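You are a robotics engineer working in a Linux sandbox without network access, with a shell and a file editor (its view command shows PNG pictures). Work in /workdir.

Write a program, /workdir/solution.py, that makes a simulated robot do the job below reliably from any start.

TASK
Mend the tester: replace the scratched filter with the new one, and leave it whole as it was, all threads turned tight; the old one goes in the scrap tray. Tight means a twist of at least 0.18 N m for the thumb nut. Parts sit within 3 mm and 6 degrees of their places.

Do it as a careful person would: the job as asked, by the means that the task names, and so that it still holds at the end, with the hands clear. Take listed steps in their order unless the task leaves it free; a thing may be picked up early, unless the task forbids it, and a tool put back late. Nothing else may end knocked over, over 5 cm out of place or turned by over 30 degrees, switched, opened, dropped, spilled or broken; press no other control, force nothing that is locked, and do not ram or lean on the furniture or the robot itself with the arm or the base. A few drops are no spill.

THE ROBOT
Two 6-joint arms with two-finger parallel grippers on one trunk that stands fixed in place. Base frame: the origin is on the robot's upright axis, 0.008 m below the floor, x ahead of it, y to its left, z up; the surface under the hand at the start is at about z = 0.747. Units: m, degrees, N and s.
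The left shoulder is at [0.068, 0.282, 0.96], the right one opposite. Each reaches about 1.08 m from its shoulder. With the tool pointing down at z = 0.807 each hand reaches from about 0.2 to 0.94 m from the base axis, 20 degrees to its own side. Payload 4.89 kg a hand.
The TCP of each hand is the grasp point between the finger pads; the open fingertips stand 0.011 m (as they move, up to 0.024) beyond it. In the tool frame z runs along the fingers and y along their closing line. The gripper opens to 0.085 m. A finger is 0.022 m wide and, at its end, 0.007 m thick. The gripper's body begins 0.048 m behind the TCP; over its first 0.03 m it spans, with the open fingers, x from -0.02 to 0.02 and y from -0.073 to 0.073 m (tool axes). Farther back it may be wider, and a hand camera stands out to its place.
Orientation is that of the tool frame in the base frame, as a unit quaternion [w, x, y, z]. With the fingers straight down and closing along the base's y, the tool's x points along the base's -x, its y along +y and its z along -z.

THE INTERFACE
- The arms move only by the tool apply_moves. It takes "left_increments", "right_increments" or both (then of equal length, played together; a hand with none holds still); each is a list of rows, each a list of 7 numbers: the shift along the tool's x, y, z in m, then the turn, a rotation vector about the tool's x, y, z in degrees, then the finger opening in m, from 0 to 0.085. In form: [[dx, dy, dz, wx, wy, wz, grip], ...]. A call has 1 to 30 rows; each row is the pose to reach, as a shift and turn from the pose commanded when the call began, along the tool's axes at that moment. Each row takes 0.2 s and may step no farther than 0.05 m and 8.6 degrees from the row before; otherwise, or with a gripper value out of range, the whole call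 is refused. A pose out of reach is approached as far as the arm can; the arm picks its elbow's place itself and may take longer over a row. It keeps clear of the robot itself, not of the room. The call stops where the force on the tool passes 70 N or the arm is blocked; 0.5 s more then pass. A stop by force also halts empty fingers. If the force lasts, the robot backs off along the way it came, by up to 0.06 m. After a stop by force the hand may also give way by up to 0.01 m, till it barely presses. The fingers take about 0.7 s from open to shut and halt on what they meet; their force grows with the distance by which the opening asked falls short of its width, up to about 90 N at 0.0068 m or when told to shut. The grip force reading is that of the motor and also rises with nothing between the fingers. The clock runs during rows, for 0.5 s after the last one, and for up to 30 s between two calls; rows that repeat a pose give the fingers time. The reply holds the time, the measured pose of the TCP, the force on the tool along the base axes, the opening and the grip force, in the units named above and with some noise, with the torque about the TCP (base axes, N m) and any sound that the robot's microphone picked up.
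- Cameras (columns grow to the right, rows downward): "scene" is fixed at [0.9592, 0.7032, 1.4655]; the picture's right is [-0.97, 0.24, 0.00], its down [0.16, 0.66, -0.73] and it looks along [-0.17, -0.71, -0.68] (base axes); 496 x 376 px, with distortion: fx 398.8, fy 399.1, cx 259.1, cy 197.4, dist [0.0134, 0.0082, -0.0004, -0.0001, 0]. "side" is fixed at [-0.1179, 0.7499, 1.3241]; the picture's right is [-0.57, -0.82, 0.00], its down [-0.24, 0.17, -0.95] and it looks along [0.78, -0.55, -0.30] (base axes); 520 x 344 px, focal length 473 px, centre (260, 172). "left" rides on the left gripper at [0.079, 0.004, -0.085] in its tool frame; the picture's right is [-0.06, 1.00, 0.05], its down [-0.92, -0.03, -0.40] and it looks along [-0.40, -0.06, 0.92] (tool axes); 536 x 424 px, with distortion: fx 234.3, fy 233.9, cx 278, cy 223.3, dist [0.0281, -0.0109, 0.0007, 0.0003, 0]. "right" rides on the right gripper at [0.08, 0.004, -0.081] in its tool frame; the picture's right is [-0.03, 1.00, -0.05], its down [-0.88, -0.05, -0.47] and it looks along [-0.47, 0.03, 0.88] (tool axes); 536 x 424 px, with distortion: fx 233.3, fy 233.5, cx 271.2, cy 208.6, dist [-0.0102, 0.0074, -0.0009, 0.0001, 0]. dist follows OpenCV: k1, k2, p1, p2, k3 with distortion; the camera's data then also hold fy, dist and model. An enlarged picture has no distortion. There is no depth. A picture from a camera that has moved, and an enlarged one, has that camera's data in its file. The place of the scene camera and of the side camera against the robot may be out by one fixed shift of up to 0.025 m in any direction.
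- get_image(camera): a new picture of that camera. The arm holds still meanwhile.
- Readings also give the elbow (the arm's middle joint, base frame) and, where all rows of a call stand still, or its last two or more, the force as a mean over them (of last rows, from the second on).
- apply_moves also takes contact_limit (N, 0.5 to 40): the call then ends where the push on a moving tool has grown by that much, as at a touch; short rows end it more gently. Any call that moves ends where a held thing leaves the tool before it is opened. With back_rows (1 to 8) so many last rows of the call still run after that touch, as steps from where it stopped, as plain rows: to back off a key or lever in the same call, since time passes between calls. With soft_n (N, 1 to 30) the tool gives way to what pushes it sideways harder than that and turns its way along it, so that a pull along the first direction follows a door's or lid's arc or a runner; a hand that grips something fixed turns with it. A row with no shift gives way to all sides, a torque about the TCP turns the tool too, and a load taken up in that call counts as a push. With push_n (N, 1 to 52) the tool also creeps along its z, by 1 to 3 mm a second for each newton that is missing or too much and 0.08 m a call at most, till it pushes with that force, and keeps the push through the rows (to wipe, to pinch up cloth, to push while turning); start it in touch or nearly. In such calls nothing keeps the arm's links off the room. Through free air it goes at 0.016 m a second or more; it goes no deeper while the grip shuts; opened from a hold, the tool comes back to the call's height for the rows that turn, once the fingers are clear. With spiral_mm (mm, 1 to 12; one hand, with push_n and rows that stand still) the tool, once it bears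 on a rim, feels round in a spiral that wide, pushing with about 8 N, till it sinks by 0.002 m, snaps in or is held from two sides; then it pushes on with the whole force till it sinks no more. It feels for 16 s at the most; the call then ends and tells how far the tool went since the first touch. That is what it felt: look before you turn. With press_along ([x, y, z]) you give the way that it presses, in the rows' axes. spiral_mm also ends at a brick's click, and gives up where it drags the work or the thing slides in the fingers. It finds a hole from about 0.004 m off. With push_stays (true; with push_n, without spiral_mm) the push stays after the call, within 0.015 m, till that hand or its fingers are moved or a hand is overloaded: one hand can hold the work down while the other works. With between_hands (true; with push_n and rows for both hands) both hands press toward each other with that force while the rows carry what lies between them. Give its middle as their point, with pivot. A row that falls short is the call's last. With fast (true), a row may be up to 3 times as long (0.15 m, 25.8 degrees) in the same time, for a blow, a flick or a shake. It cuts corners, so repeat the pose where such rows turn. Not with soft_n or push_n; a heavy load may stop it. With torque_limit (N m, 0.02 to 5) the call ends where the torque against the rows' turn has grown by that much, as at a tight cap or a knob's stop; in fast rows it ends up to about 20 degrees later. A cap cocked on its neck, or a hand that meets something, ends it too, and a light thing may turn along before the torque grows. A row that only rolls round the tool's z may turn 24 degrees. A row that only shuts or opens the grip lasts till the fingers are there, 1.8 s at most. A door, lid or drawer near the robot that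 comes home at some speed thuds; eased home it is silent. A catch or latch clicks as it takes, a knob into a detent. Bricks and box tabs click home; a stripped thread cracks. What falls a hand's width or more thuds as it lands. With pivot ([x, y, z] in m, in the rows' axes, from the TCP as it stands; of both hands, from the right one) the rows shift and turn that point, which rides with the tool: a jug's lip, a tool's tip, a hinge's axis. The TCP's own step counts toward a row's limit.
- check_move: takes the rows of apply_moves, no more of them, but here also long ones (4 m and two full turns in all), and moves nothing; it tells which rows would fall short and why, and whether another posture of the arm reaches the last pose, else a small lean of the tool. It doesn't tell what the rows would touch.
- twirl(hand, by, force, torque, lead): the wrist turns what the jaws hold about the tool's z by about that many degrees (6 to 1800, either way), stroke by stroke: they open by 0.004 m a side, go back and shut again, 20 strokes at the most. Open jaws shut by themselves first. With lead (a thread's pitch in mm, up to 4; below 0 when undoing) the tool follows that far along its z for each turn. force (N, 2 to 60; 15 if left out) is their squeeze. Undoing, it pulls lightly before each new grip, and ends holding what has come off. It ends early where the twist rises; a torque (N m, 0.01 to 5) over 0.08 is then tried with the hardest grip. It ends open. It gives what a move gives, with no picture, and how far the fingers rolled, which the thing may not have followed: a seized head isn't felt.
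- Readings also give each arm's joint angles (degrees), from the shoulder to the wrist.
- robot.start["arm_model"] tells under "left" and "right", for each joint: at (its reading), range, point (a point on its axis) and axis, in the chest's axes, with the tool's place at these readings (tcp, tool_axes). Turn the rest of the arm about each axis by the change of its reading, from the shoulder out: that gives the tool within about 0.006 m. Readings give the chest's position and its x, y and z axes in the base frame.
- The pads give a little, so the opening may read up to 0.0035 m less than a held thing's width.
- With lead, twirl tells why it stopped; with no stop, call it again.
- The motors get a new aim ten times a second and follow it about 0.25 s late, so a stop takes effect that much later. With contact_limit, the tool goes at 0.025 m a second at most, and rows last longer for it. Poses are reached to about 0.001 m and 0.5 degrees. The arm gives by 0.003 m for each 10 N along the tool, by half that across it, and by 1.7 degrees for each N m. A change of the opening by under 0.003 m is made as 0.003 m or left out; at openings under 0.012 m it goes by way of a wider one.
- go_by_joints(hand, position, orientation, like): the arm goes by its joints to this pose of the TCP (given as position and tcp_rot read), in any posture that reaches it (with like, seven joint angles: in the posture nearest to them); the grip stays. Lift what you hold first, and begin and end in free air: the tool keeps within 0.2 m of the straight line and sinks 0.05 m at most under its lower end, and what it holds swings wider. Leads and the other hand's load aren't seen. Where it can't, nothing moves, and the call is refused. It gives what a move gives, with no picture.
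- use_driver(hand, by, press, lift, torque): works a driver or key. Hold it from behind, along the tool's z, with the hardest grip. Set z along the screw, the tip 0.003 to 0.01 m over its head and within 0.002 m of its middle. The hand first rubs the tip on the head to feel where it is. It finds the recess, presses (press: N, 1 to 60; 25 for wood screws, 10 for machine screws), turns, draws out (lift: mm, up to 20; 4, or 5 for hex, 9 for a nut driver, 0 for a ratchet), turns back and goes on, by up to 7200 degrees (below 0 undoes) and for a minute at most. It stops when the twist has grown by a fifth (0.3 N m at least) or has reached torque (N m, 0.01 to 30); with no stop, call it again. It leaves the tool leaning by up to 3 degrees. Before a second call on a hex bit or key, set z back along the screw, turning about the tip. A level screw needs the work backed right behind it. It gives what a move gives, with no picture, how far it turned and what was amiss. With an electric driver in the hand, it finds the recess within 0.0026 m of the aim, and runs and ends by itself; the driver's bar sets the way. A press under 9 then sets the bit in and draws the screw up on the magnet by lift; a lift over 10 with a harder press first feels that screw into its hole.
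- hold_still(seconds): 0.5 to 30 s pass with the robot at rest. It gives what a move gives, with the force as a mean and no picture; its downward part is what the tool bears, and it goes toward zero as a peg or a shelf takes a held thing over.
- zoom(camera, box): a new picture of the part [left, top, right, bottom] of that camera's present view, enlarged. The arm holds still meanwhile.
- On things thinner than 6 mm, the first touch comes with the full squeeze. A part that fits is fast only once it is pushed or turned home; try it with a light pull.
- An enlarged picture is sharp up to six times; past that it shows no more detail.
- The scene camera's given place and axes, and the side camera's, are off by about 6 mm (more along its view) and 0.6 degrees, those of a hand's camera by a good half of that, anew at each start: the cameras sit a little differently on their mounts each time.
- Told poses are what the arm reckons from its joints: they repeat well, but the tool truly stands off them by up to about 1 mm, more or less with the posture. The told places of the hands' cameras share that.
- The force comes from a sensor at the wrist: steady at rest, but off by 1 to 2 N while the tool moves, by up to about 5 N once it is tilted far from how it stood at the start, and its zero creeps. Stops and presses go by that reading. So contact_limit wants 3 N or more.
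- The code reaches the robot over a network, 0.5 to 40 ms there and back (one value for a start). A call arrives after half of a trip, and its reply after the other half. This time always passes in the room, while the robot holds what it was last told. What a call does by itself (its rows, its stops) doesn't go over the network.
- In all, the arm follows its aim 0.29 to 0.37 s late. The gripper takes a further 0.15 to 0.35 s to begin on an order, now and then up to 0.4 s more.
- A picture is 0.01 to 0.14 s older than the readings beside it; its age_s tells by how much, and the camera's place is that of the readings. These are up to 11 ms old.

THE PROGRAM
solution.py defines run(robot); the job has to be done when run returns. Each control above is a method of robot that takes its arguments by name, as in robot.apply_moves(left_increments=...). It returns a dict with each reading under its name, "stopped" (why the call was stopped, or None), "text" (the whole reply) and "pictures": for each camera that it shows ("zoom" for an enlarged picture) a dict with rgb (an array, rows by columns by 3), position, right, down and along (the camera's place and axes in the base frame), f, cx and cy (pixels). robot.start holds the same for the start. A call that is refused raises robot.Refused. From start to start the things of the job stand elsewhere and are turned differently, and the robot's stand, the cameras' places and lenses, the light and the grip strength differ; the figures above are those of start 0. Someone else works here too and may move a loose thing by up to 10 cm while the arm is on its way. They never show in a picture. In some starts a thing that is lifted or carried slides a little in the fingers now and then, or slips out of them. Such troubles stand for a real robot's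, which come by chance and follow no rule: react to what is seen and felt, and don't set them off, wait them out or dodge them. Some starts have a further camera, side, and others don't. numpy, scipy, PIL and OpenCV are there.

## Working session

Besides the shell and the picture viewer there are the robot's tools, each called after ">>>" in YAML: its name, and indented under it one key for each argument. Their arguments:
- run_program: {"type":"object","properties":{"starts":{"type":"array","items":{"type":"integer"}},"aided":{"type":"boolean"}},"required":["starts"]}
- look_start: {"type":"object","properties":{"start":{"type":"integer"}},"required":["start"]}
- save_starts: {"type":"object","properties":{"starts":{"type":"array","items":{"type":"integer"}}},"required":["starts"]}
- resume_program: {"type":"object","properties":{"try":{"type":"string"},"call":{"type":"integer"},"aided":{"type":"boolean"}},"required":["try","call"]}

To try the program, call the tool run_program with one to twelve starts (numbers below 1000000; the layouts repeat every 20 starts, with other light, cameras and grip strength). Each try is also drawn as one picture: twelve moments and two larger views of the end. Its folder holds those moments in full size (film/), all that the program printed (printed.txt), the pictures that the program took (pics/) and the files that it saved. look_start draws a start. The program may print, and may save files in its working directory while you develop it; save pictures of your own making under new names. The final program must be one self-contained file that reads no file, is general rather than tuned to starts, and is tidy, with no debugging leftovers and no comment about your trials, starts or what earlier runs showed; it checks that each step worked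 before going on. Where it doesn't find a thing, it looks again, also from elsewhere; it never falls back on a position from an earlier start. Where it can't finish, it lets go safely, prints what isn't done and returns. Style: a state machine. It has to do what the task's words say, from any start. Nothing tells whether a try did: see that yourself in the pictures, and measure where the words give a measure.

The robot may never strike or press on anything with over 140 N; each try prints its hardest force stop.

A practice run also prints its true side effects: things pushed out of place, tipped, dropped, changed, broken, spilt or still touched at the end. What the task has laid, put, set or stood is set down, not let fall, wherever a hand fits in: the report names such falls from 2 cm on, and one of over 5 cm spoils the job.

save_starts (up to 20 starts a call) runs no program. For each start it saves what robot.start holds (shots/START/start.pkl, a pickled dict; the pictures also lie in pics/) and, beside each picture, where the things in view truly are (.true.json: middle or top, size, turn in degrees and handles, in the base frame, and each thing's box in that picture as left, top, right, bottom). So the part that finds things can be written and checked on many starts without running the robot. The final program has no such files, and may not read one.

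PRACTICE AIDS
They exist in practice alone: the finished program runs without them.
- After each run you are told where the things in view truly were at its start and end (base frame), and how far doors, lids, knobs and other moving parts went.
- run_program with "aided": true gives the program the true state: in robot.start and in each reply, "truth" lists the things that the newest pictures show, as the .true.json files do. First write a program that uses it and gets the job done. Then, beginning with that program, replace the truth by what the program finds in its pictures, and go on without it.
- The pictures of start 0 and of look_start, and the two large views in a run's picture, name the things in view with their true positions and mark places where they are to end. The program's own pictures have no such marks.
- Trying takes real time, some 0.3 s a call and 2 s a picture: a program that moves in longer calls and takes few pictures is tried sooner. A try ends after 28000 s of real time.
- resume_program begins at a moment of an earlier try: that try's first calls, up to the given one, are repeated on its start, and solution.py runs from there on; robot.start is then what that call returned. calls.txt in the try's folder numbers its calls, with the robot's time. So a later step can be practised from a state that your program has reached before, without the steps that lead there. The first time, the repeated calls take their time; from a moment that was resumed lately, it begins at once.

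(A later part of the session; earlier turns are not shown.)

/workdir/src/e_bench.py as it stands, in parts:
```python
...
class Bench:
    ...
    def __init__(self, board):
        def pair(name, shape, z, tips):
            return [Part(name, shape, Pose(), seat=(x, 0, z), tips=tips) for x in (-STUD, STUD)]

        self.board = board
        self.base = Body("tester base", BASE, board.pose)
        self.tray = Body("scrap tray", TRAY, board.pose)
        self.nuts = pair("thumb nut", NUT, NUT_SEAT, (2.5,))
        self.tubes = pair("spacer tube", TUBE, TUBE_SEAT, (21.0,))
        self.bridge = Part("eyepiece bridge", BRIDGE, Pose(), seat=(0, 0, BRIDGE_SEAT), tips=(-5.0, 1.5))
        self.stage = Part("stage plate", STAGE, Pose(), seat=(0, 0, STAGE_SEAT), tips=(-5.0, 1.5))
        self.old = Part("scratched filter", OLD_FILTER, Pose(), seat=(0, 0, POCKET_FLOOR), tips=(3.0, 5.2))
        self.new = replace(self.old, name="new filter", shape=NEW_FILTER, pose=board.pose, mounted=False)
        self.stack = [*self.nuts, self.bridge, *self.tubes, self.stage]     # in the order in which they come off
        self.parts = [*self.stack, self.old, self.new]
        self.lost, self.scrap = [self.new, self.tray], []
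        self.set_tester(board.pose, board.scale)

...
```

```bash
cd /workdir; for s in 4 6 0 2 11 13; do echo "=== $s"; grep -h '^calib\|^touch' runs/010_start$s/log.txt | cut -c1-100; grep -h '^tester\|^hold\|^pull\|^down\|^loose\|^entered' runs/010_start$s/log.txt | sed 's/  */ /g; s/\(pull .\{4\}\).*/\1/; s/thumb //; s/eyepiece //;s/spacer //' | tr '\n' ';' | cut -c1-$([ $s = 4 ] && echo 3000 || echo 0900); echo; done; grep -A12 'LIFT scratched' runs/010_start4/log.txt | cut -c1-130;  grep -A14 'INSERT new' runs/010_start4/log.txt | cut -c1-150; tail -n 16 runs/010_start4/log.txt | cut -c1-170
```

```text
=== 4
calibrated left [ 2.1 -3.1 -4.4] [-0.   -0.07 -0.19] 0.8910941767353175 0.9629308172773663
touch [-0.     -0.     -0.0003]
calibrated right [-0.6  1.6  1.8] [-0.04 -0.13  0.05] 0.8265090755593077 0.9629308172773663
tester [ 0.06 -0.09 0. ] 0.05 0.93;hold nut [-0.6 0.07 0.48] [-0.16 -0.28 0. ] 0.97 1.0 0.59;pull 5.34;pull 5.3;pull 5.42;pull 0.25;hold nut [-0.01 0.09 0.67] [-0.07 -0.41 0. ] 0.95 0.98 0.59;down [-0.0412 0.2873 0.3298];tester [0.1 0.6 0. ] 0.44 0.83;hold nut [-0.66 0.06 -0.31] [-0.18 -0.11 0. ] 0.97 0.97 0.59;pull 2.82;pull 3.31;pull 5.71;pull 0.26;hold nut [0.06 0.22 0.76] [ 0.07 -0.01 -0. ] 0.99 1.0 0.6;down [0.4938 0.0019 0.7298];tester [ 0.03 -0.21 0. ] 0.25 0.86;hold bridge [ 0.41 -0.28 0.21] [ 0.09 -0.1 -0.06] 0.82 0.97 0.78;hold bridge [ 0.51 -0.04 0.13] [ 0.33 -0.04 0. ] 0.94 1.0 0.78;down [ 0.1207 -0.1462 2.0587];tester [0.16 0.49 0. ] -0.01 0.93;hold tube [0.3 0.16 0.35] [-0.14 -0.05 -0. ] 0.61 0.79 0.25;hold tube [ 0.65 -0.14 0. ] [-0.11 0.42 0. ] 0.96 0.84 0.25;down [-0.1943 0.0721 -0.3731];tester [ 0.09 -0.29 0. ] 0.04 0.89;hold tube [0.31 0.06 0.22] [-0.02 0.01 -0. ] 0.93 0.69 0.25;hold tube [ 0.65 -0.03 0.05] [ 0.11 0.58 -0. ] 0.79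 0.71 0.25;down [ 0.4638 -0.1216 -0.8731];tester [-0.16 0.02 0. ] -0.0 0.88;hold stage plate [ 0.05 -0.09 0.37] [ 1.18 -0.2 0.18] 0.71 0.72 0.75;hold stage plate [-0.08 -0.33 -0.17] [ 0.19 -0.39 -0.02] 0.85 0.99 0.75;down [-0.4791 0.1094 2.0587];tester [-0.22 0.05 0. ] 0.03 0.87;hold scratched filter [-0.33 0.09 1.2 ] [-0.18 -1.29 -0. ] 0.59 0.94 0.94;loose 0.62 [([0.733, 0.09, 0.805], -92.0, 0)];hold scratched filter [-0.4 0.2 0.72] [-0.16 -0.9 0. ] 0.72 0.82 0.93;down [-0.0505 0.3403 1.1319];hold new filter [ 0.08 0.15 -0.77] [0.15 0.27 0. ] 0.69 0.98 0.94;hold new filter [ 0.07 0.3 -1.8 ] [ 0.12 -0.54 -0. ] 0.68 0.98 0.94;tester [-0.04 0.02 0. ] 0.01 0.84;entered [ 0.1087 -0.2875 -10.7862];down [0.1087 0.1125 1.1663];down [0.1087 0.1125 1.1663];down [0.2087 0.1125 1.1663];down [0.2087 0.0125 1.0663];down [0.2087 0.0125 1.0663];hold stage plate [ 1.69 0.01 -2.07] [ 0.3 -0.15 -0.04] 0.89 0.99 0.76;hold stage plate [ 1.93 -0.32 -2.07] [-0.37 -0.19 -0.01] 0.86 1.0 0.75;tester [-0.41 0.24 0. ] -0.04 0.91;entered [ 0.3223 -0.8314 -6.693 ];

=== 6
calibrated right [-3.2 -0.8 -2.4] [0.07 0.07 0.16] 0.8424042049793593 0.9733973918657892
touch [-0.     -0.     -0.0015]
tester [0.13 0.11 0. ] 0.03 0.8;hold nut [-0.11 0.27 0.91] [-0.2 -0.35 -0. ] 0.97 1.0 0.58;pull 3.91;pull 6.26;pull 6.14;pull 6.55;pull 6.85;pull 1.25;hold nut [ 0.2 -0.13 1.07] [-0.02 -0.11 -0. ] 0.99 1.0 0.62;down [-0.1506 -0.6644 0.5616];tester [-0.3 0.31 0. ] 0.43 0.91;hold nut [-0. 0.19 0.52] [-0.12 -0.19 0. ] 0.95 1.0 0.58;pull 3.48;pull 6.30;pull 6.33;pull 6.36;pull 5.73;pull 6.27;pull 0.53;hold nut [ 0.3 -0.18 1.24] [ 0.27 -0.21 -0. ] 0.98 1.0 0.62;down [ 0.5556 -0.1385 1.0616];tester [ 0.48 -0.48 0. ] 0.03 0.84;hold bridge [ 0.59 -0.04 -0.61] [ 0.2 0.02 -0.3 ] 0.84 0.91 0.76;hold bridge [ 0.62 0.04 -0.53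] [ 0.52 0.05 -0.35] 0.93 0.9 0.76;down [-0.1148 0.2154 1.4845];

=== 0
calibrated left [-1.3  0.8  1.1] [-0.11 -0.04 -0.18] 0.7737922594265513 0.9380915104164922
touch [-0.     -0.     -0.0054]
calibrated right [ 0.8 -2.2  3.1] [-0.09  0.01 -0.16] 0.8402039949001275 0.9380915104164922
tester [-0.1 0.04 0. ] 0.03 0.74;hold nut [-0.04 -0.15 1.23] [-0.12 0.13 0. ] 0.99 0.99 0.61;pull 5.81;pull 5.73;pull 1.01;hold nut [-0.29 0.2 0.68] [-0.26 0.04 0. ] 0.98 1.0 0.61;down [-0.0846 -0.2585 0.0706];tester [ 0.31 -0.38 0. ] -0.05 0.66;hold nut [-0.76 -0.01 0.48] [-0.2 -0.44 0. ] 0.99 0.96 0.61;pull 3.32;pull 5.60;pull 0.32;hold nut [-0.73 0.09 -0.13] [ 0.05 -0.1 0. ] 0.99 1.0 0.6;down [ 0.2445 0.1347 -0.1294];tester [0.07 0.27 0. ] 0.28 0.73;hold bridge [-0.14 0.27 0.75] [-0.05 -0.6 0.41] 0.76 0.99 0.77;hold bridge [-0.08 0.08 0.7 ] [-0.08 -0.38 0.29] 0.87 0.99 0.76;down [-0.0266 -0.3354 1.9822];tester [-0.07 0.26 0. ] -0.15 0.84;hold tube [0.46 0.05 0.67] [-0.02 -0.04 0. ] 0.96 0.72 0.22;hold tube [0.18 0.18 0.51] [-0.25 -0.23 0. ] 0.96 0.97 0.21;down [-0.2151 -0.1286 0.058 ];tester [ 0.01 -0.13 0. ] -0.03 0.79;hold tube [ 0.44 -0. 0.49] [0.09 0.02 0. ] 1.0 0.74 0.22;hold tub

=== 2
calibrated right [-1.6  0.5 -1.6] [-0.05 -0.46 -0.09] 0.8719280858150845 0.9771550169475952
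touch [-0.     -0.     -0.0003]
tester [0.73 0.09 0. ] 0.11 0.72;hold nut [ 0.42 -0.25 0.2 ] [-0.34 -0.03 0. ] 0.97 1.0 0.58;pull 3.14;pull 6.62;pull 6.0;pull 6.47;pull 0.55;hold nut [-0.45 0.06 0.98] [ 0. -0.03 0. ] 0.99 1.0 0.63;down [ 0.292 -0.3507 -0.0601];tester [-0.12 -0.04 0. ] -0.25 0.86;hold nut [-0.16 -0.36 -0.25] [ 0.1 -0.05 0. ] 0.98 0.96 0.62;pull 5.89;pull 6.03;pull 6.18;pull 5.93;pull 0.21;hold nut [-0.15 -0.33 0.38] [ 0.1 -0.15 0. ] 0.96 1.0 0.62;down [-0.1436 0.0643 0.1399];tester [ 0.17 -0.08 0. ] 0.38 0.79;hold bridge [-0. 0.16 0.53] [-0.38 -0.02 -0.18] 0.87 0.86 0.77;hold bridge [0.18 0.13 0.38] [-0.34 -0.09 -0.18] 0.89 0.82 0.77;down [ 0.1522 -0.4257 1.9969];tester [-0.61 0.25 0. ] -0.06 0.83;hold tube [-1.18 -0.27 -0.67] [ 0.09 -0.47 0. ] 1.0 0.77 0.19;

=== 11
calibrated left [ 1.7  0.6 -2.4] [0.36 0.25 0.11] 0.8646463591677012 0.9295061769311461
touch [-0.     -0.     -0.0051]
tester [-0.05 -0.05 0. ] 0.01 0.81;hold nut [-0.42 -0.12 0.24] [-0.03 -0.32 -0. ] 1.0 0.99 0.59;pull 5.97;pull 3.64;pull 5.89;pull 0.52;hold nut [-0.5 0.05 6.9 ] [-0.2 0.09 -0. ] 0.95 0.95 0.63;

=== 13
calibrated left [1.  1.2 2.1] [-0.18 -0.1   0.  ] 0.8383844451306396 0.9464905693972985
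touch [-0.     -0.     -0.0019]
tester [-0.04 -0.03 0. ] 0.01 0.89;hold nut [ 0.15 0.39 -0.28] [0.09 0.05 0. ] 0.98 1.0 0.61;pull 5.35;pull 5.39;pull 5.6;pull 6.43;pull 6.02;pull -0.1;hold nut [-0.27 0. 0.18] [ 0.13 -0.03 -0. ] 0.98 1.0 0.59;down [-0.0331 0.0386 0.3386];tester [-0.02 0.12 0. ] 0.02 0.85;hold nut [-0.29 0.19 0.34] [-0.27 -0.3 0. ] 0.94 0.98 0.6;pull 6.82;pull 6.94;pull 6.62;pull 6.24;pull 1.5;hold nut [-0.25 -0.06 1.09] [ 0.15 -0.07 0. ] 0.98 1.0 0.63;down [ 0.1933 -0.0977 0.9386];tester [0.06 0.36 0. ] 0.08 0.73;hold bridge [-0.27 0.08 -0.5 ] [-0.72 -0.14 -0.03] 0.81 0.99 0.78;hold bridge [-0.59 0.24 -0.7 ] [-0.74 -0.04 -0.12] 0.9 0.99 0.77;down [0.2002 0.032 1.5227];tester [-0.04 -0.25 0. ] -0.1 0.87;hold tube [-0.14 0.06 -0.02] [-0.23 -0.13 -0. ] 0.65 0.8 0.21;hold tube [ 0.23 0.39 -0.07] [-0.24 0.21 0. ] 1.0 0.96 0.21;

STATE LIFT scratched filter @236
   #237 t=409.6 r n=3 [0.0 0.0 -0.5|0 0 0|46.1] 734.0 89.5 799.1 F -0.14 -0.45 2.97 Tz 0.03 w 49.7 17.2 j -30
   #238 t=410.9 r n=3 [0.0 0.0 -0.5|0 0 0|46.1] 734.0 89.5 799.1 F 0.28 -0.2 0.86 Tz 0.0 w 49.7 16.6 j -30
   #239 t=412.2 r n=3 [0.0 0.0 -0.5|0 0 0|46.1] 734.0 89.5 799.1 F 0.14 -0.27 0.45 Tz 0.02 w 49.7 16.5 j -30
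   #240 t=413.5 r n=3 [0.0 0.0 -0.5|0 0 0|46.1] 734.1 89.4 799.7 F 0.22 -0.22 -1.26 Tz 0.03 w 49.7 17.0 j -30
   #241 t=414.8 r n=3 [0.0 0.0 -0.5|0 0 0|46.1] 734.1 89.4 799.8 F 0.25 -0.42 -0.48 Tz 0.04 w 49.7 16.4 j -30
   #242 t=416.1 r n=3 [0.0 0.0 -0.5|0 0 0|46.1] 734.1 89.3 800.3 F 0.12 -0.43 -0.81 Tz 0.03 w 49.7 17.0 j -30
   #243 t=421.6 r n=24 [0.0 0.0 -3.6|-0 -0 0|46.1] 734.3 89.2 804.4 F -0.2 0.1 -0.2 Tz 0.01 w 49.7 16.9 j -30
   #244 t=422.9 r n=3 [0.0 0.0 0.0|0 0 0|46.1] 734.3 89.2 804.4 F 0.05 -0.2 -0.18 Tz 0.02 w 49.7 16.9 j -30
loose 0.62 [([0.733, 0.09, 0.805], -92.0, 0)]
   #245 t=427.6 r n=20 [0.0 0.0 -91.7|0 0 -0|46.1] cont=7.0 734.3 89.0 895.7 F 0.1 -0.3 -0.5 Tz 0.02 w 49.7 16.7 j -30
STATE CARRY scratched filter @245
   #246 t=429.0 r n=3 [0.2 -0.4 -29.7|0 -0 0|46.1] 733.7 88.8 926.5 F 0.1 -0.3 -0.3 Tz 0.01 w 49.7 16.6 j -30
STATE INSERT new filter @270 err [-0.2 -0.7 -0.1] tilt 0
   #271 zoom right [60, 46, 399, 314]
tester [-0.04  0.02  0.  ] 0.01 0.84
   #272 t=461.6 r n=4 [-0.0 0.1 8.0|0 -0 0|45.5] 733.7 89.4 894.3 F -0.05 -0.3 -0.2 Tz 0.04 w 49.7 20.3 j -30
   #273 zoom right [157, 178, 330, 315]
   #274 t=463.0 r n=3 [0.0 0.0 0.0|0 0 0|45.5] 733.7 89.4 894.3 F -0.08 -0.32 -0.11 Tz 0.03 w 49.7 20.6 j -30
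   #275 t=466.3 r n=13 [-0.0 -0.0 11.0|0 -0 0|45.5] cont=3.0 733.9 89.2 883.4 F 0.3 -0.2 -0.3 Tz 0.03 w 49.7 20.6 j -30
entered [  0.1087  -0.2875 -10.7862]
   #276 t=470.4 r n=17 [-0.1 0.0 78.2|0 -0 0|45.5] cont=6.0 733.6 90.0 804.7 F 0.6 0.0 0.1 Tz 0.03 w 49.7 21.3 j -30
   #277 t=473.0 r n=11 [0.1 -0.1 9.9|-0 0 0|45.5] cont=4.0 733.9 89.6 799.2 F 0.0 -0.5 1.2 Tz 0.02 w 49.7 20.6 j -30 stopped:row 10 ): the force on th
down [0.1087 0.1125 1.1663]
   #278 t=474.1 r n=2 [0.0 0.0 1.0|0 0 0|45.5] 733.9 89.6 799.2 F -0.3 -0.4 2.9 Tz 0.03 w 49.7 20.7 j -30
down [0.1087 0.1125 1.1663]
   #279 t=475.1 r n=2 [0.0 0.0 1.0|0 0 0|45.5] 734.0 89.6 799.2 F -0.9 -0.5 4.5 Tz 0.02 w 49.7 20.4 j -30
down [0.2087 0.1125 1.1663]
track eyepiece bridge [-0.2  1.4  0. ] 0.82 0.83 0.55
track spacer tube [-0.8 -0.2  0. ] 0.89 0.8 1.0
track spacer tube [-0.5 -0.1  0. ] 0.85 0.68 1.0
   #300 zoom left [102, 114, 428, 371]
hold stage plate [ 1.93 -0.32 -2.07] [-0.37 -0.19 -0.01] 0.86 1.0 0.75
STATE INSERT stage plate @300 err [ 0.1 -2.4 -2.4] tilt 0
   #301 t=507.6 l n=6 [0.2 -74.7 0.1|0 -0 -0|49.9] 659.5 91.8 898.2 F 0.1 -0.06 -0.54 Tz -0.01 w 54.0 16.5 j -74
   #302 zoom left [201, 76, 506, 317]
tester [-0.41  0.24  0.  ] -0.04 0.91
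   #303 t=510.2 l n=9 [-0.1 74.2 12.3|-0 0 0|49.9] 733.8 89.1 886.1 F -0.06 -0.08 -0.23 Tz 0.0 w 54.0 17.0 j -76
   #304 zoom left [98, 107, 432, 371]
   #305 t=511.6 l n=3 [0.0 0.0 0.0|0 0 0|49.9] 733.8 89.1 886.1 F -0.33 -0.09 -0.24 Tz -0.01 w 54.0 16.9 j -76
   #306 t=514.3 l n=13 [0.1 -0.1 11.1|0 -0 0|49.9] cont=3.0 733.7 88.9 879.0 F 0.5 -1.3 0.5 Tz -0.01 w 54.0 16.5 j -76 stopped:row 11 : the force on the tool changed by a
entered [ 0.3223 -0.8314 -6.693 ]
TROUBLE it does not go on
real time 693 cpu 18
```

```bash
cd /workdir && wc -l src/*.py dev/*.py && cat src/a_arm.py
```

```text
  230 src/a_arm.py
  234 src/b_shapes.py
  272 src/c_vision.py
   35 src/d_hand.py
  168 src/e_bench.py
  132 src/f_plan.py
  386 src/g_job.py
   20 dev/build.py
   19 dev/dims.py
    8 dev/ed.py
   69 dev/env.py
   13 dev/exp1.py
   46 dev/exp_slip.py
   71 dev/hook.py
   39 dev/lib0.py
   10 dev/mont.py
   14 dev/reach.py
   38 dev/rz.py
   10 dev/show.py
   10 dev/summ.py
   28 dev/t1.py
   29 dev/t2.py
    6 dev/t3.py
 1887 total
"""Replace the scratched filter of the lens tester and put the tester together again."""
from dataclasses import dataclass, replace
from enum import Enum, auto
from functools import cached_property, lru_cache
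from itertools import islice

import cv2
import numpy as np
from scipy.spatial.transform import Rotation

MM = 0.001
UP = np.array([0.0, 0.0, 1.0])
FINGERS_DOWN = np.diag([-1.0, 1.0, -1.0])


# ---------------------------------------------------------------- geometry

def turn(vector):
    """Rotation matrix of a rotation vector in degrees."""
    return cv2.Rodrigues(np.radians(np.asarray(vector, float)))[0]


def turn_vector(matrix):
    return Rotation.from_matrix(matrix).as_rotvec(degrees=True)


def heading(degrees):
    return np.array([np.cos(np.radians(degrees)), np.sin(np.radians(degrees)), 0.0])


def bearing(vector):
    return float(np.degrees(np.arctan2(vector[1], vector[0])))


def wrap(degrees, period=360.0):
    return (degrees + period / 2) % period - period / 2


def norm(vector):
    return float(np.linalg.norm(vector))


def unit(vectors):
    return vectors / np.maximum(np.linalg.norm(vectors, axis=-1, keepdims=True), 1e-12)


def swing(start, end):
    """The shortest rotation vector that takes one direction to another."""
    axis = np.cross(start, end)
    angle = np.degrees(np.arctan2(norm(axis), np.dot(start, end)))
    return (unit(axis) if norm(axis) > 1e-9 else heading(0)) * angle


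class Pose:
    """A rigid placement: a position p and a rotation matrix R."""

    def __init__(self, p=(0, 0, 0), R=None):
        self.p = np.array(p, float)
        self.R = np.eye(3) if R is None else np.array(R, float)

    def __matmul__(self, other):
        return Pose(self.p + self.R @ other.p, self.R @ other.R)

    def __call__(self, points):
        return np.asarray(points, float) @ self.R.T + self.p

    def inverse(self):
        return Pose(-self.R.T @ self.p, self.R.T)

    def moved(self, shift):
        return Pose(self.p + shift, self.R)

    def raised(self, height):
        return self.moved(UP * height)

    def at_height(self, z):
        return self.raised(z - self.p[2])

    @property
    def yaw(self):
        return bearing(self.R[:, 0])

    @property
    def tilt(self):
        return norm(swing(UP, self.R[:, 2]))


def level(position, yaw=0.0):
    return Pose(position, turn(UP * yaw))


def hand_axes(roll, lean=(0, 0, 0)):
    """Tool axes: fingers down, rolled about the vertical, then leant by a rotation vector."""
    return turn(lean) @ turn(UP * roll) @ FINGERS_DOWN


def fingertip(opening):
    """How far the fingertips stand beyond the TCP; they swing on an arc."""
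    return float(np.sqrt(0.0575 ** 2 - (opening / 2 - 0.0057) ** 2) - 0.033)


# ---------------------------------------------------------------- the arms

class Trouble(Exception):
    """A step did not work; the state machine looks again and repeats it."""


class Link:
    """The robot, with its latest readings."""

    def __init__(self, robot):
        self.robot = robot
        self.readings = dict(robot.start)

    def call(self, control, **arguments):
        try:
            reply = getattr(self.robot, control)(**arguments)
        except self.robot.Refused as refusal:
            raise Trouble(f"{control} was refused: {refusal}") from None
        self.readings.update(reply)
        return reply


class Arm:
    """One arm: what it can reach, and its moves."""

    OPEN = 0.085
    ROLL_LIMIT = 168.0

    def __init__(self, link, side):
        self.link, self.side = link, side
        self.sign = 1.0 if side == "left" else -1.0
        model = link.readings["arm_model"][side]
        points = np.array(model["point"])
        across = np.array(model["axis"][1])
        flat = points - np.outer(points @ across, across)
        self.shoulder = points[0] + link.readings["chest position"]
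        self.length = norm(flat[3] - flat[1]) + norm(flat[4] - flat[3])
        self.wrist_link = norm(flat[6] - flat[5] - np.dot(flat[6] - flat[5], model["axis"][6]) * np.array(model["axis"][6]))
        self.side_offset = float((points[5] - points[0]) @ across)
        self.hand_length = abs(float((model["tcp"] - points[5]) @ model["axis"][6]))
        self.opening = self.OPEN
        self.aim = self.pose     # the commanded pose, from which rows are reckoned

    def reading(self, name):
        return self.link.readings[f"{self.side}_{name}"]

    @property
    def pose(self):
        w, x, y, z = self.reading("tcp_rot")
        return Pose(self.reading("position"), Rotation.from_quat([x, y, z, w]).as_matrix())

    @property
    def width(self):
        return self.reading("width")

    def arm_bearing(self, pose):
        """Direction of the arm's plane, and the wrist's distance and height in it."""
        wrist = pose.p - self.hand_length * pose.R[:, 2] - self.shoulder
        distance = np.sqrt(max(wrist[0] ** 2 + wrist[1] ** 2 - self.side_offset ** 2, 1e-6))
        return bearing(wrist) - np.degrees(np.arctan2(self.side_offset, distance)), distance, wrist[2]

    def slack(self, pose):
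        """How much farther the arm could stretch at this pose; below zero it is out of reach."""
        direction, distance, height = self.arm_bearing(pose)
        outward = unit(np.array([-pose.R[2, 2], pose.R[:, 2] @ heading(direction)]))
        return self.length - norm(np.array([distance, height]) - self.wrist_link * outward)

    def posture(self, pose):
        """The pose's roll against the arm's plane, and its lean."""
        lean = swing(-UP, pose.R[:, 2])
        roll = bearing((turn(-lean) @ pose.R @ FINGERS_DOWN)[:, 0])
        return wrap(roll - self.arm_bearing(pose)[0]), lean

    def reaches(self, pose, spare=3 * MM):
        return self.slack(pose) > spare and abs(self.posture(pose)[0]) <= self.ROLL_LIMIT + 1

    def play(self, rows, **options):
        """Play rows of shift and turn; returns why the arm stopped short, or None."""
        rows = [[float(value) for value in row] + [float(self.opening)] for row in rows]
        stopped = self.link.call("apply_moves", **{f"{self.side}_increments": rows}, **options)["stopped"]
        self.aim = self.pose if stopped else self.aim @ Pose(rows[-1][:3], turn(rows[-1][3:6]))
        return stopped

    def within_reach(self, pose, spare=3 * MM):
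        """The pose, drawn back toward the shoulder as far as it takes."""
        for _ in range(6):
            pose = pose.moved(-heading(self.arm_bearing(pose)[0]) * 1.1 * max(spare - self.slack(pose), 0.0))
        return pose

    def line(self, start, goal, step, degrees=7.5):
        """Poses along a straight line that ease in and out and never pass the wrist's stops."""
        one, two = (np.r_[pose.p, self.posture(pose)[0] + self.arm_bearing(pose)[0], self.posture(pose)[1]]
                    for pose in (start, goal))
        rows = max(norm((two - one)[:3]) / step, norm((two - one)[3:]) / degrees)
        speed = np.ones(int(np.ceil(rows + 1.0)) if rows > 0.5 else 1)
        speed[[0, -1]] = 0.5
        points = one + np.outer(np.cumsum(speed) / speed.sum(), two - one)
        return [Pose(point[:3], hand_axes(point[3], point[4:])) for point in points]

    def move(self, goal, step=0.04, rest=0, **options):
        """Go straight to the pose; returns why the arm stopped short, or None."""
        path = self.line(self.aim, goal, step) + [goal] * rest
        for first in range(0, len(path), 30):
            steps = [self.aim.inverse() @ pose for pose in path[first:first + 30]]
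            stopped = self.play([np.r_[s.p, turn_vector(s.R)] for s in steps], **options)
            if stopped:
                return stopped
        error = self.aim.inverse() @ self.pose
        share = 0.25 if norm(error.p) < 3 * MM else 1.0
        self.aim = self.aim @ Pose(share * error.p, turn(share * turn_vector(error.R)))
        return None

    def push(self, distance):
        """Shift along the tool's axis and come to rest; against something, each mm makes about 3 N."""
        return self.play([[0, 0, distance, 0, 0, 0]] * 2)

    def roll(self, degrees, advance=0.0, step=23.5, **options):
        """Roll about the tool's axis (clockwise from behind) while advancing along it."""
        count = max(int(np.ceil(abs(degrees) / step)), 1)
        return self.play([np.array([0, 0, advance, 0, 0, degrees]) * (i + 1) / count for i in range(count)], **options)

    def grip(self, opening):
        self.opening = float(np.clip(opening, 0.0, self.OPEN))
        return self.play([np.zeros(6)])

    def feel(self, rows=3):
        """The mean force on the tool at rest."""
        self.play([np.zeros(6)] * rows)
        return np.array(self.reading("mean force"))
```

```bash
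cd /workdir && cat src/b_shapes.py
```

```text
# ---------------------------------------------------------------- shapes

@dataclass
class Solid:
    """An upright box (half sizes a, b) or, without b, a cylinder of radius a; in mm."""
    paint: str
    z0: float
    z1: float
    a: float
    b: float = None
    x: float = 0.0
    y: float = 0.0
    chamfer: float = 0.0

    def outline(self, spacing, fewest=28):
        """Points round the footprint and their outward normals."""
        if self.b is None:
            angles = np.linspace(0, 2 * np.pi, max(fewest, int(9 * self.a / spacing)), endpoint=False)
            normals = np.c_[np.cos(angles), np.sin(angles)]
            return normals * self.a + [self.x, self.y], normals
        points, normals = [], []
        for normal, length in (((1, 0), self.b), ((-1, 0), self.b), ((0, 1), self.a), ((0, -1), self.a)):
            count = max(2, int(2 * length / spacing))
            along = (2 * np.arange(count) + 1) / count - 1
            points.append((normal + np.outer(along, normal[::-1])) * [self.a, self.b])
            normals.append(np.tile(normal, (count, 1)))
        return np.vstack(points) + [self.x, self.y], np.vstack(normals).astype(float)

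    @cached_property
    def hull(self):
        """Points all over the outside, to measure clearances with."""
        ring, _ = self.outline(max(9.0, self.a / 10) if self.b else 18.0, 14)
        if self.b:
            ring = np.vstack([ring, [(self.x + i * self.a, self.y + k * self.b) for i in (-1, 1) for k in (-1, 1)]])
        return np.vstack([lifted(ring, z) for z in np.linspace(self.z0, self.z1, 2 + int((self.z1 - self.z0) / 20))])

    def beside(self, points):
        """Signed distance from the footprint."""
        x, y = points[..., 0] - self.x, points[..., 1] - self.y
        if self.b is None:
            return np.hypot(x, y) - self.a
        return corner_distance(np.abs(x) - self.a, np.abs(y) - self.b)

    def distance(self, points):
        return corner_distance(self.beside(points), np.maximum(self.z0 - points[..., 2], points[..., 2] - self.z1))

    def crossing(self, eye, rays, skin):
        """Where the rays enter and leave the solid, as shares of their length."""
        enter, leave = np.zeros(len(rays)), np.ones(len(rays))
        slabs = [(2, self.z0, self.z1)]
        if self.b is None:
            offset = eye[:2] - [self.x, self.y]
            square = np.maximum((rays[:, :2] ** 2).sum(1), 1e-9)
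            middle = -(rays[:, :2] @ offset) / square
            half = np.sqrt(np.maximum(middle ** 2 - (offset @ offset - (self.a - skin) ** 2) / square, 0))
            enter, leave = np.maximum(enter, middle - half), np.minimum(leave, middle + half)
        else:
            slabs += [(0, self.x - self.a, self.x + self.a), (1, self.y - self.b, self.y + self.b)]
        for axis, low, high in slabs:
            along = np.where(np.abs(rays[:, axis]) < 1e-9, 1e-9, rays[:, axis])
            one, two = (low + skin - eye[axis]) / along, (high - skin - eye[axis]) / along
            enter, leave = np.maximum(enter, np.minimum(one, two)), np.minimum(leave, np.maximum(one, two))
        return enter, leave


def corner_distance(one, two):
    return np.hypot(np.maximum(one, 0), np.maximum(two, 0)) + np.minimum(np.maximum(one, two), 0)


def lifted(points, z):
    return np.c_[points, np.full(len(points), float(z))]


class Shape:
    """Solids less holes, with points along its edges and on its faces."""

    def __init__(self, solids, holes=(), spacing=2.0, rough=0.15):
        self.solids, self.holes = list(solids), list(holes)
        self.spacing, self.rough = spacing, rough     # between its edge points; by which its true edges may be off
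        self.round = all(solid.b is None for solid in self.solids)
        self.height = max(solid.z1 for solid in self.solids)

    def distance(self, points):
        return np.min([solid.distance(points) for solid in self.solids], axis=0)

    def contains(self, points):
        inside = self.distance(points) < 0
        for hole in self.holes:
            inside &= hole.distance(points) > 0
        return inside

    @cached_property
    def rims(self):
        """The level edges: points, tangents, and the way from each to the foot of its wall."""
        points, tangents, walls = [], [], []
        for solid in self.solids + self.holes:
            outline, normals = solid.outline(self.spacing)
            for z, inward in ((solid.z0, UP), (solid.z1, -UP)):
                ring, out = lifted(outline, z), lifted(normals, 0)
                filled = sum(self.contains(ring + 0.2 * (i * out + k * UP)).astype(int) for i in (-1, 1) for k in (-1, 1))
                edge = filled % 2 == 1
                points.append(ring[edge] + inward * solid.chamfer)
                tangents.append(np.cross(UP, out)[edge])
                walls.append(np.tile(UP * (solid.z0 - z), (edge.sum(), 1)))
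        return np.vstack(points), np.vstack(tangents), np.vstack(walls)

    def flanks(self, eye):
        """Points on the upright edges, and on the cylinders' outlines as the eye sees them."""
        points = [np.zeros((0, 3))]
        for solid in self.solids:
            offset = eye[:2] - [solid.x, solid.y]
            if solid.b is not None:
                feet = [(i * solid.a, k * solid.b) for i in (-1, 1) for k in (-1, 1)]
            elif norm(offset) > 1.5 * solid.a:
                spread = np.degrees(np.arccos(solid.a / norm(offset)))
                feet = [heading(bearing(offset) + side * spread)[:2] * solid.a for side in (-1, 1)]
            else:
                continue
            heights = np.arange(solid.z0 + 1.5, solid.z1 - 1.4, self.spacing)
            points += [np.outer(heights, UP) + [solid.x + x, solid.y + y, 0] for x, y in feet]
        return np.vstack(points)

    @cached_property
    def faces(self):
        """Points on the faces, away from their edges, and the paint of each."""
        points, paints = [], []
        for solid in self.solids:
            outline, _ = solid.outline(3 * self.spacing, 4)
            middle = np.array([solid.x, solid.y])
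            rings = [lifted(middle + (outline - middle) * share, z) for share in (0.3, 0.6, 0.9) for z in (solid.z0, solid.z1)]
            rings += [lifted(outline, z) for z in np.arange(solid.z0 + 3, solid.z1 - 2, 10)]
            found = np.vstack(rings)
            for hole in self.holes:
                found = found[(hole.beside(found) > 1.0) | (found[:, 2] < hole.z0) | (found[:, 2] > hole.z1)]
            points.append(found)
            paints += [solid.paint] * len(found)
        return np.vstack(points), np.array(paints)

    @cached_property
    def hull(self):
        return np.vstack([solid.hull for solid in self.solids])

    def hides(self, eye, points, skin):
        rays = points - eye
        hidden = np.zeros(len(points), bool)
        for solid in self.solids:
            enter, leave = solid.crossing(eye, rays, skin)
            hit = leave > enter
            for hole in self.holes if hit.any() else ():
                hit &= np.maximum(*(hole.distance(eye + rays * t[:, None]) for t in (enter, leave))) > max(skin, 0)
            hidden |= hit
        return hidden


@dataclass(eq=False)
class Body:
    """A thing in the room: a shape, placed and scaled."""
    name: str
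    shape: Shape
    pose: Pose
    scale: float = 1.0
    skin: float = 0.12     # how deep, in mm, a ray may graze it and still pass

    @property
    def mm(self):
        return self.scale * MM

    @property
    def middle(self):
        return self.place(UP * self.shape.height / 2)

    def place(self, points):
        return self.pose(np.asarray(points, float) * self.mm)

    def local(self, points):
        return (points - self.pose.p) @ self.pose.R / self.mm

    def distance(self, points):
        return self.shape.distance(self.local(points)) * self.mm

    def at(self, pose):
        return replace(self, pose=pose)


# The kit's proportions, in mm for studs 120 mm apart; its true size is measured at each start.
STUD, STUD_TOP = 60.0, 128.0
BLOCK_TOP, POCKET_FLOOR, STAGE_SEAT, TUBE_SEAT, BRIDGE_SEAT, NUT_SEAT = 36.0, 32.3, 44.6, 52.7, 108.0, 116.0
BOARD_THICKNESS, RAIL_HEIGHT, TRAY_FLOOR = 11.0, 8.0, 4.0
MAT_LENGTH, MAT_WIDTH, RAILS = 356.5, 126.5, (-187.0, -277.0)


def at_studs(solid):
    return [replace(solid, x=x) for x in (-STUD, STUD)]


BASE = Shape([Solid("white", 0, BLOCK_TOP, 80, 45), *at_studs(Solid("metal", BLOCK_TOP, STAGE_SEAT, 9)),
              *at_studs(Solid("metal", STAGE_SEAT, STUD_TOP, 4, chamfer=1))],
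             [Solid("", POCKET_FLOOR, BLOCK_TOP, 26.5)], spacing=2.5)
NEW_FILTER, OLD_FILTER = (Shape([Solid("black", 0, 12, 26, chamfer=1), Solid(glass, 4, 8, 20.9)],
                                [Solid("", 8.1, 12, 21.1), Solid("", 0, 3.9, 21.1)]) for glass in ("black", "brass"))
STAGE = Shape([Solid("blue", 0, 8, 75, 28)], [Solid("", 0, 8, 21.2), *at_studs(Solid("", 0, 8, 5))], spacing=2.5)
TUBE = Shape([Solid("metal", 0, 55, 9)], [Solid("", 0, 55, 5)], spacing=1.5)
BRIDGE = Shape([Solid("black", 0, 8, 75, 28), Solid("metal", 8, 20, 25)],
               [Solid("", 0, 20, 20.4), *at_studs(Solid("", 0, 8, 5))], spacing=2.5)
NUT = Shape([Solid("brass", 4.8, 15, 13.5), Solid("brass", 0, 4.8, 8)], [Solid("", 0, 15, 4.2)], spacing=1.5)
TRAY = Shape([Solid("red", 0, TRAY_FLOOR, 48, 48),
              *(Solid("red", TRAY_FLOOR, 21, 1.5, 48, x=side) for side in (-46.5, 46.5)),
              *(Solid("red", TRAY_FLOOR, 21, 45, 1.5, y=side) for side in (-46.5, 46.5))], spacing=4.0, rough=1.3)
MAT = Shape([Solid("green", -BOARD_THICKNESS, 0, MAT_LENGTH, MAT_WIDTH)], spacing=8.0, rough=1.0)
BOARD = Shape([*MAT.solids,
               *(Solid("white", 0, RAIL_HEIGHT, 5, 95, x=x, y=-4) for x in RAILS),
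               *(Solid("white", 0, 15, 3.7, x=x, y=-81) for x in (-40, 40))], spacing=8.0, rough=1.0)
TABLE = Shape([Solid("", -30, -BOARD_THICKNESS, 900, 900)])
LEAFLET = Shape([Solid("", 0, 320, MAT_LENGTH, 20, y=20)])


@lru_cache(maxsize=None)
def hand_shape(opening, camera=True):
    """The gripper with its camera and wrist in the tool's frame, for an opening in mm."""
    tip, half = fingertip(opening * MM) / MM, opening / 2

    def pair(z0, z1, a, inner, outer):
        return [Solid("", z0, z1, a, (outer - inner) / 2, y=side * (outer + inner) / 2) for side in (-1, 1)]

    return Shape([*pair(tip - 38, tip, 11, half, half + 7.5),
                  *pair(tip - 38, tip - 5, 8, half + 7.5, half + 15),
                  *pair(tip - 60, tip - 36, 19.5, half - 6, half + 32),
                  Solid("", -95, -58, 19.5, max(63.0, half + 31)),
                  *pair(-58, tip - 60, 19.5, max(half - 22, 4), max(56.0, half + 32)),
                  Solid("", -290, -86, 42),
                  Solid("", -165, -100, 14, 24, x=-52),
                  *[Solid("", -130, -86, 34, 24, x=74)] * camera])
```

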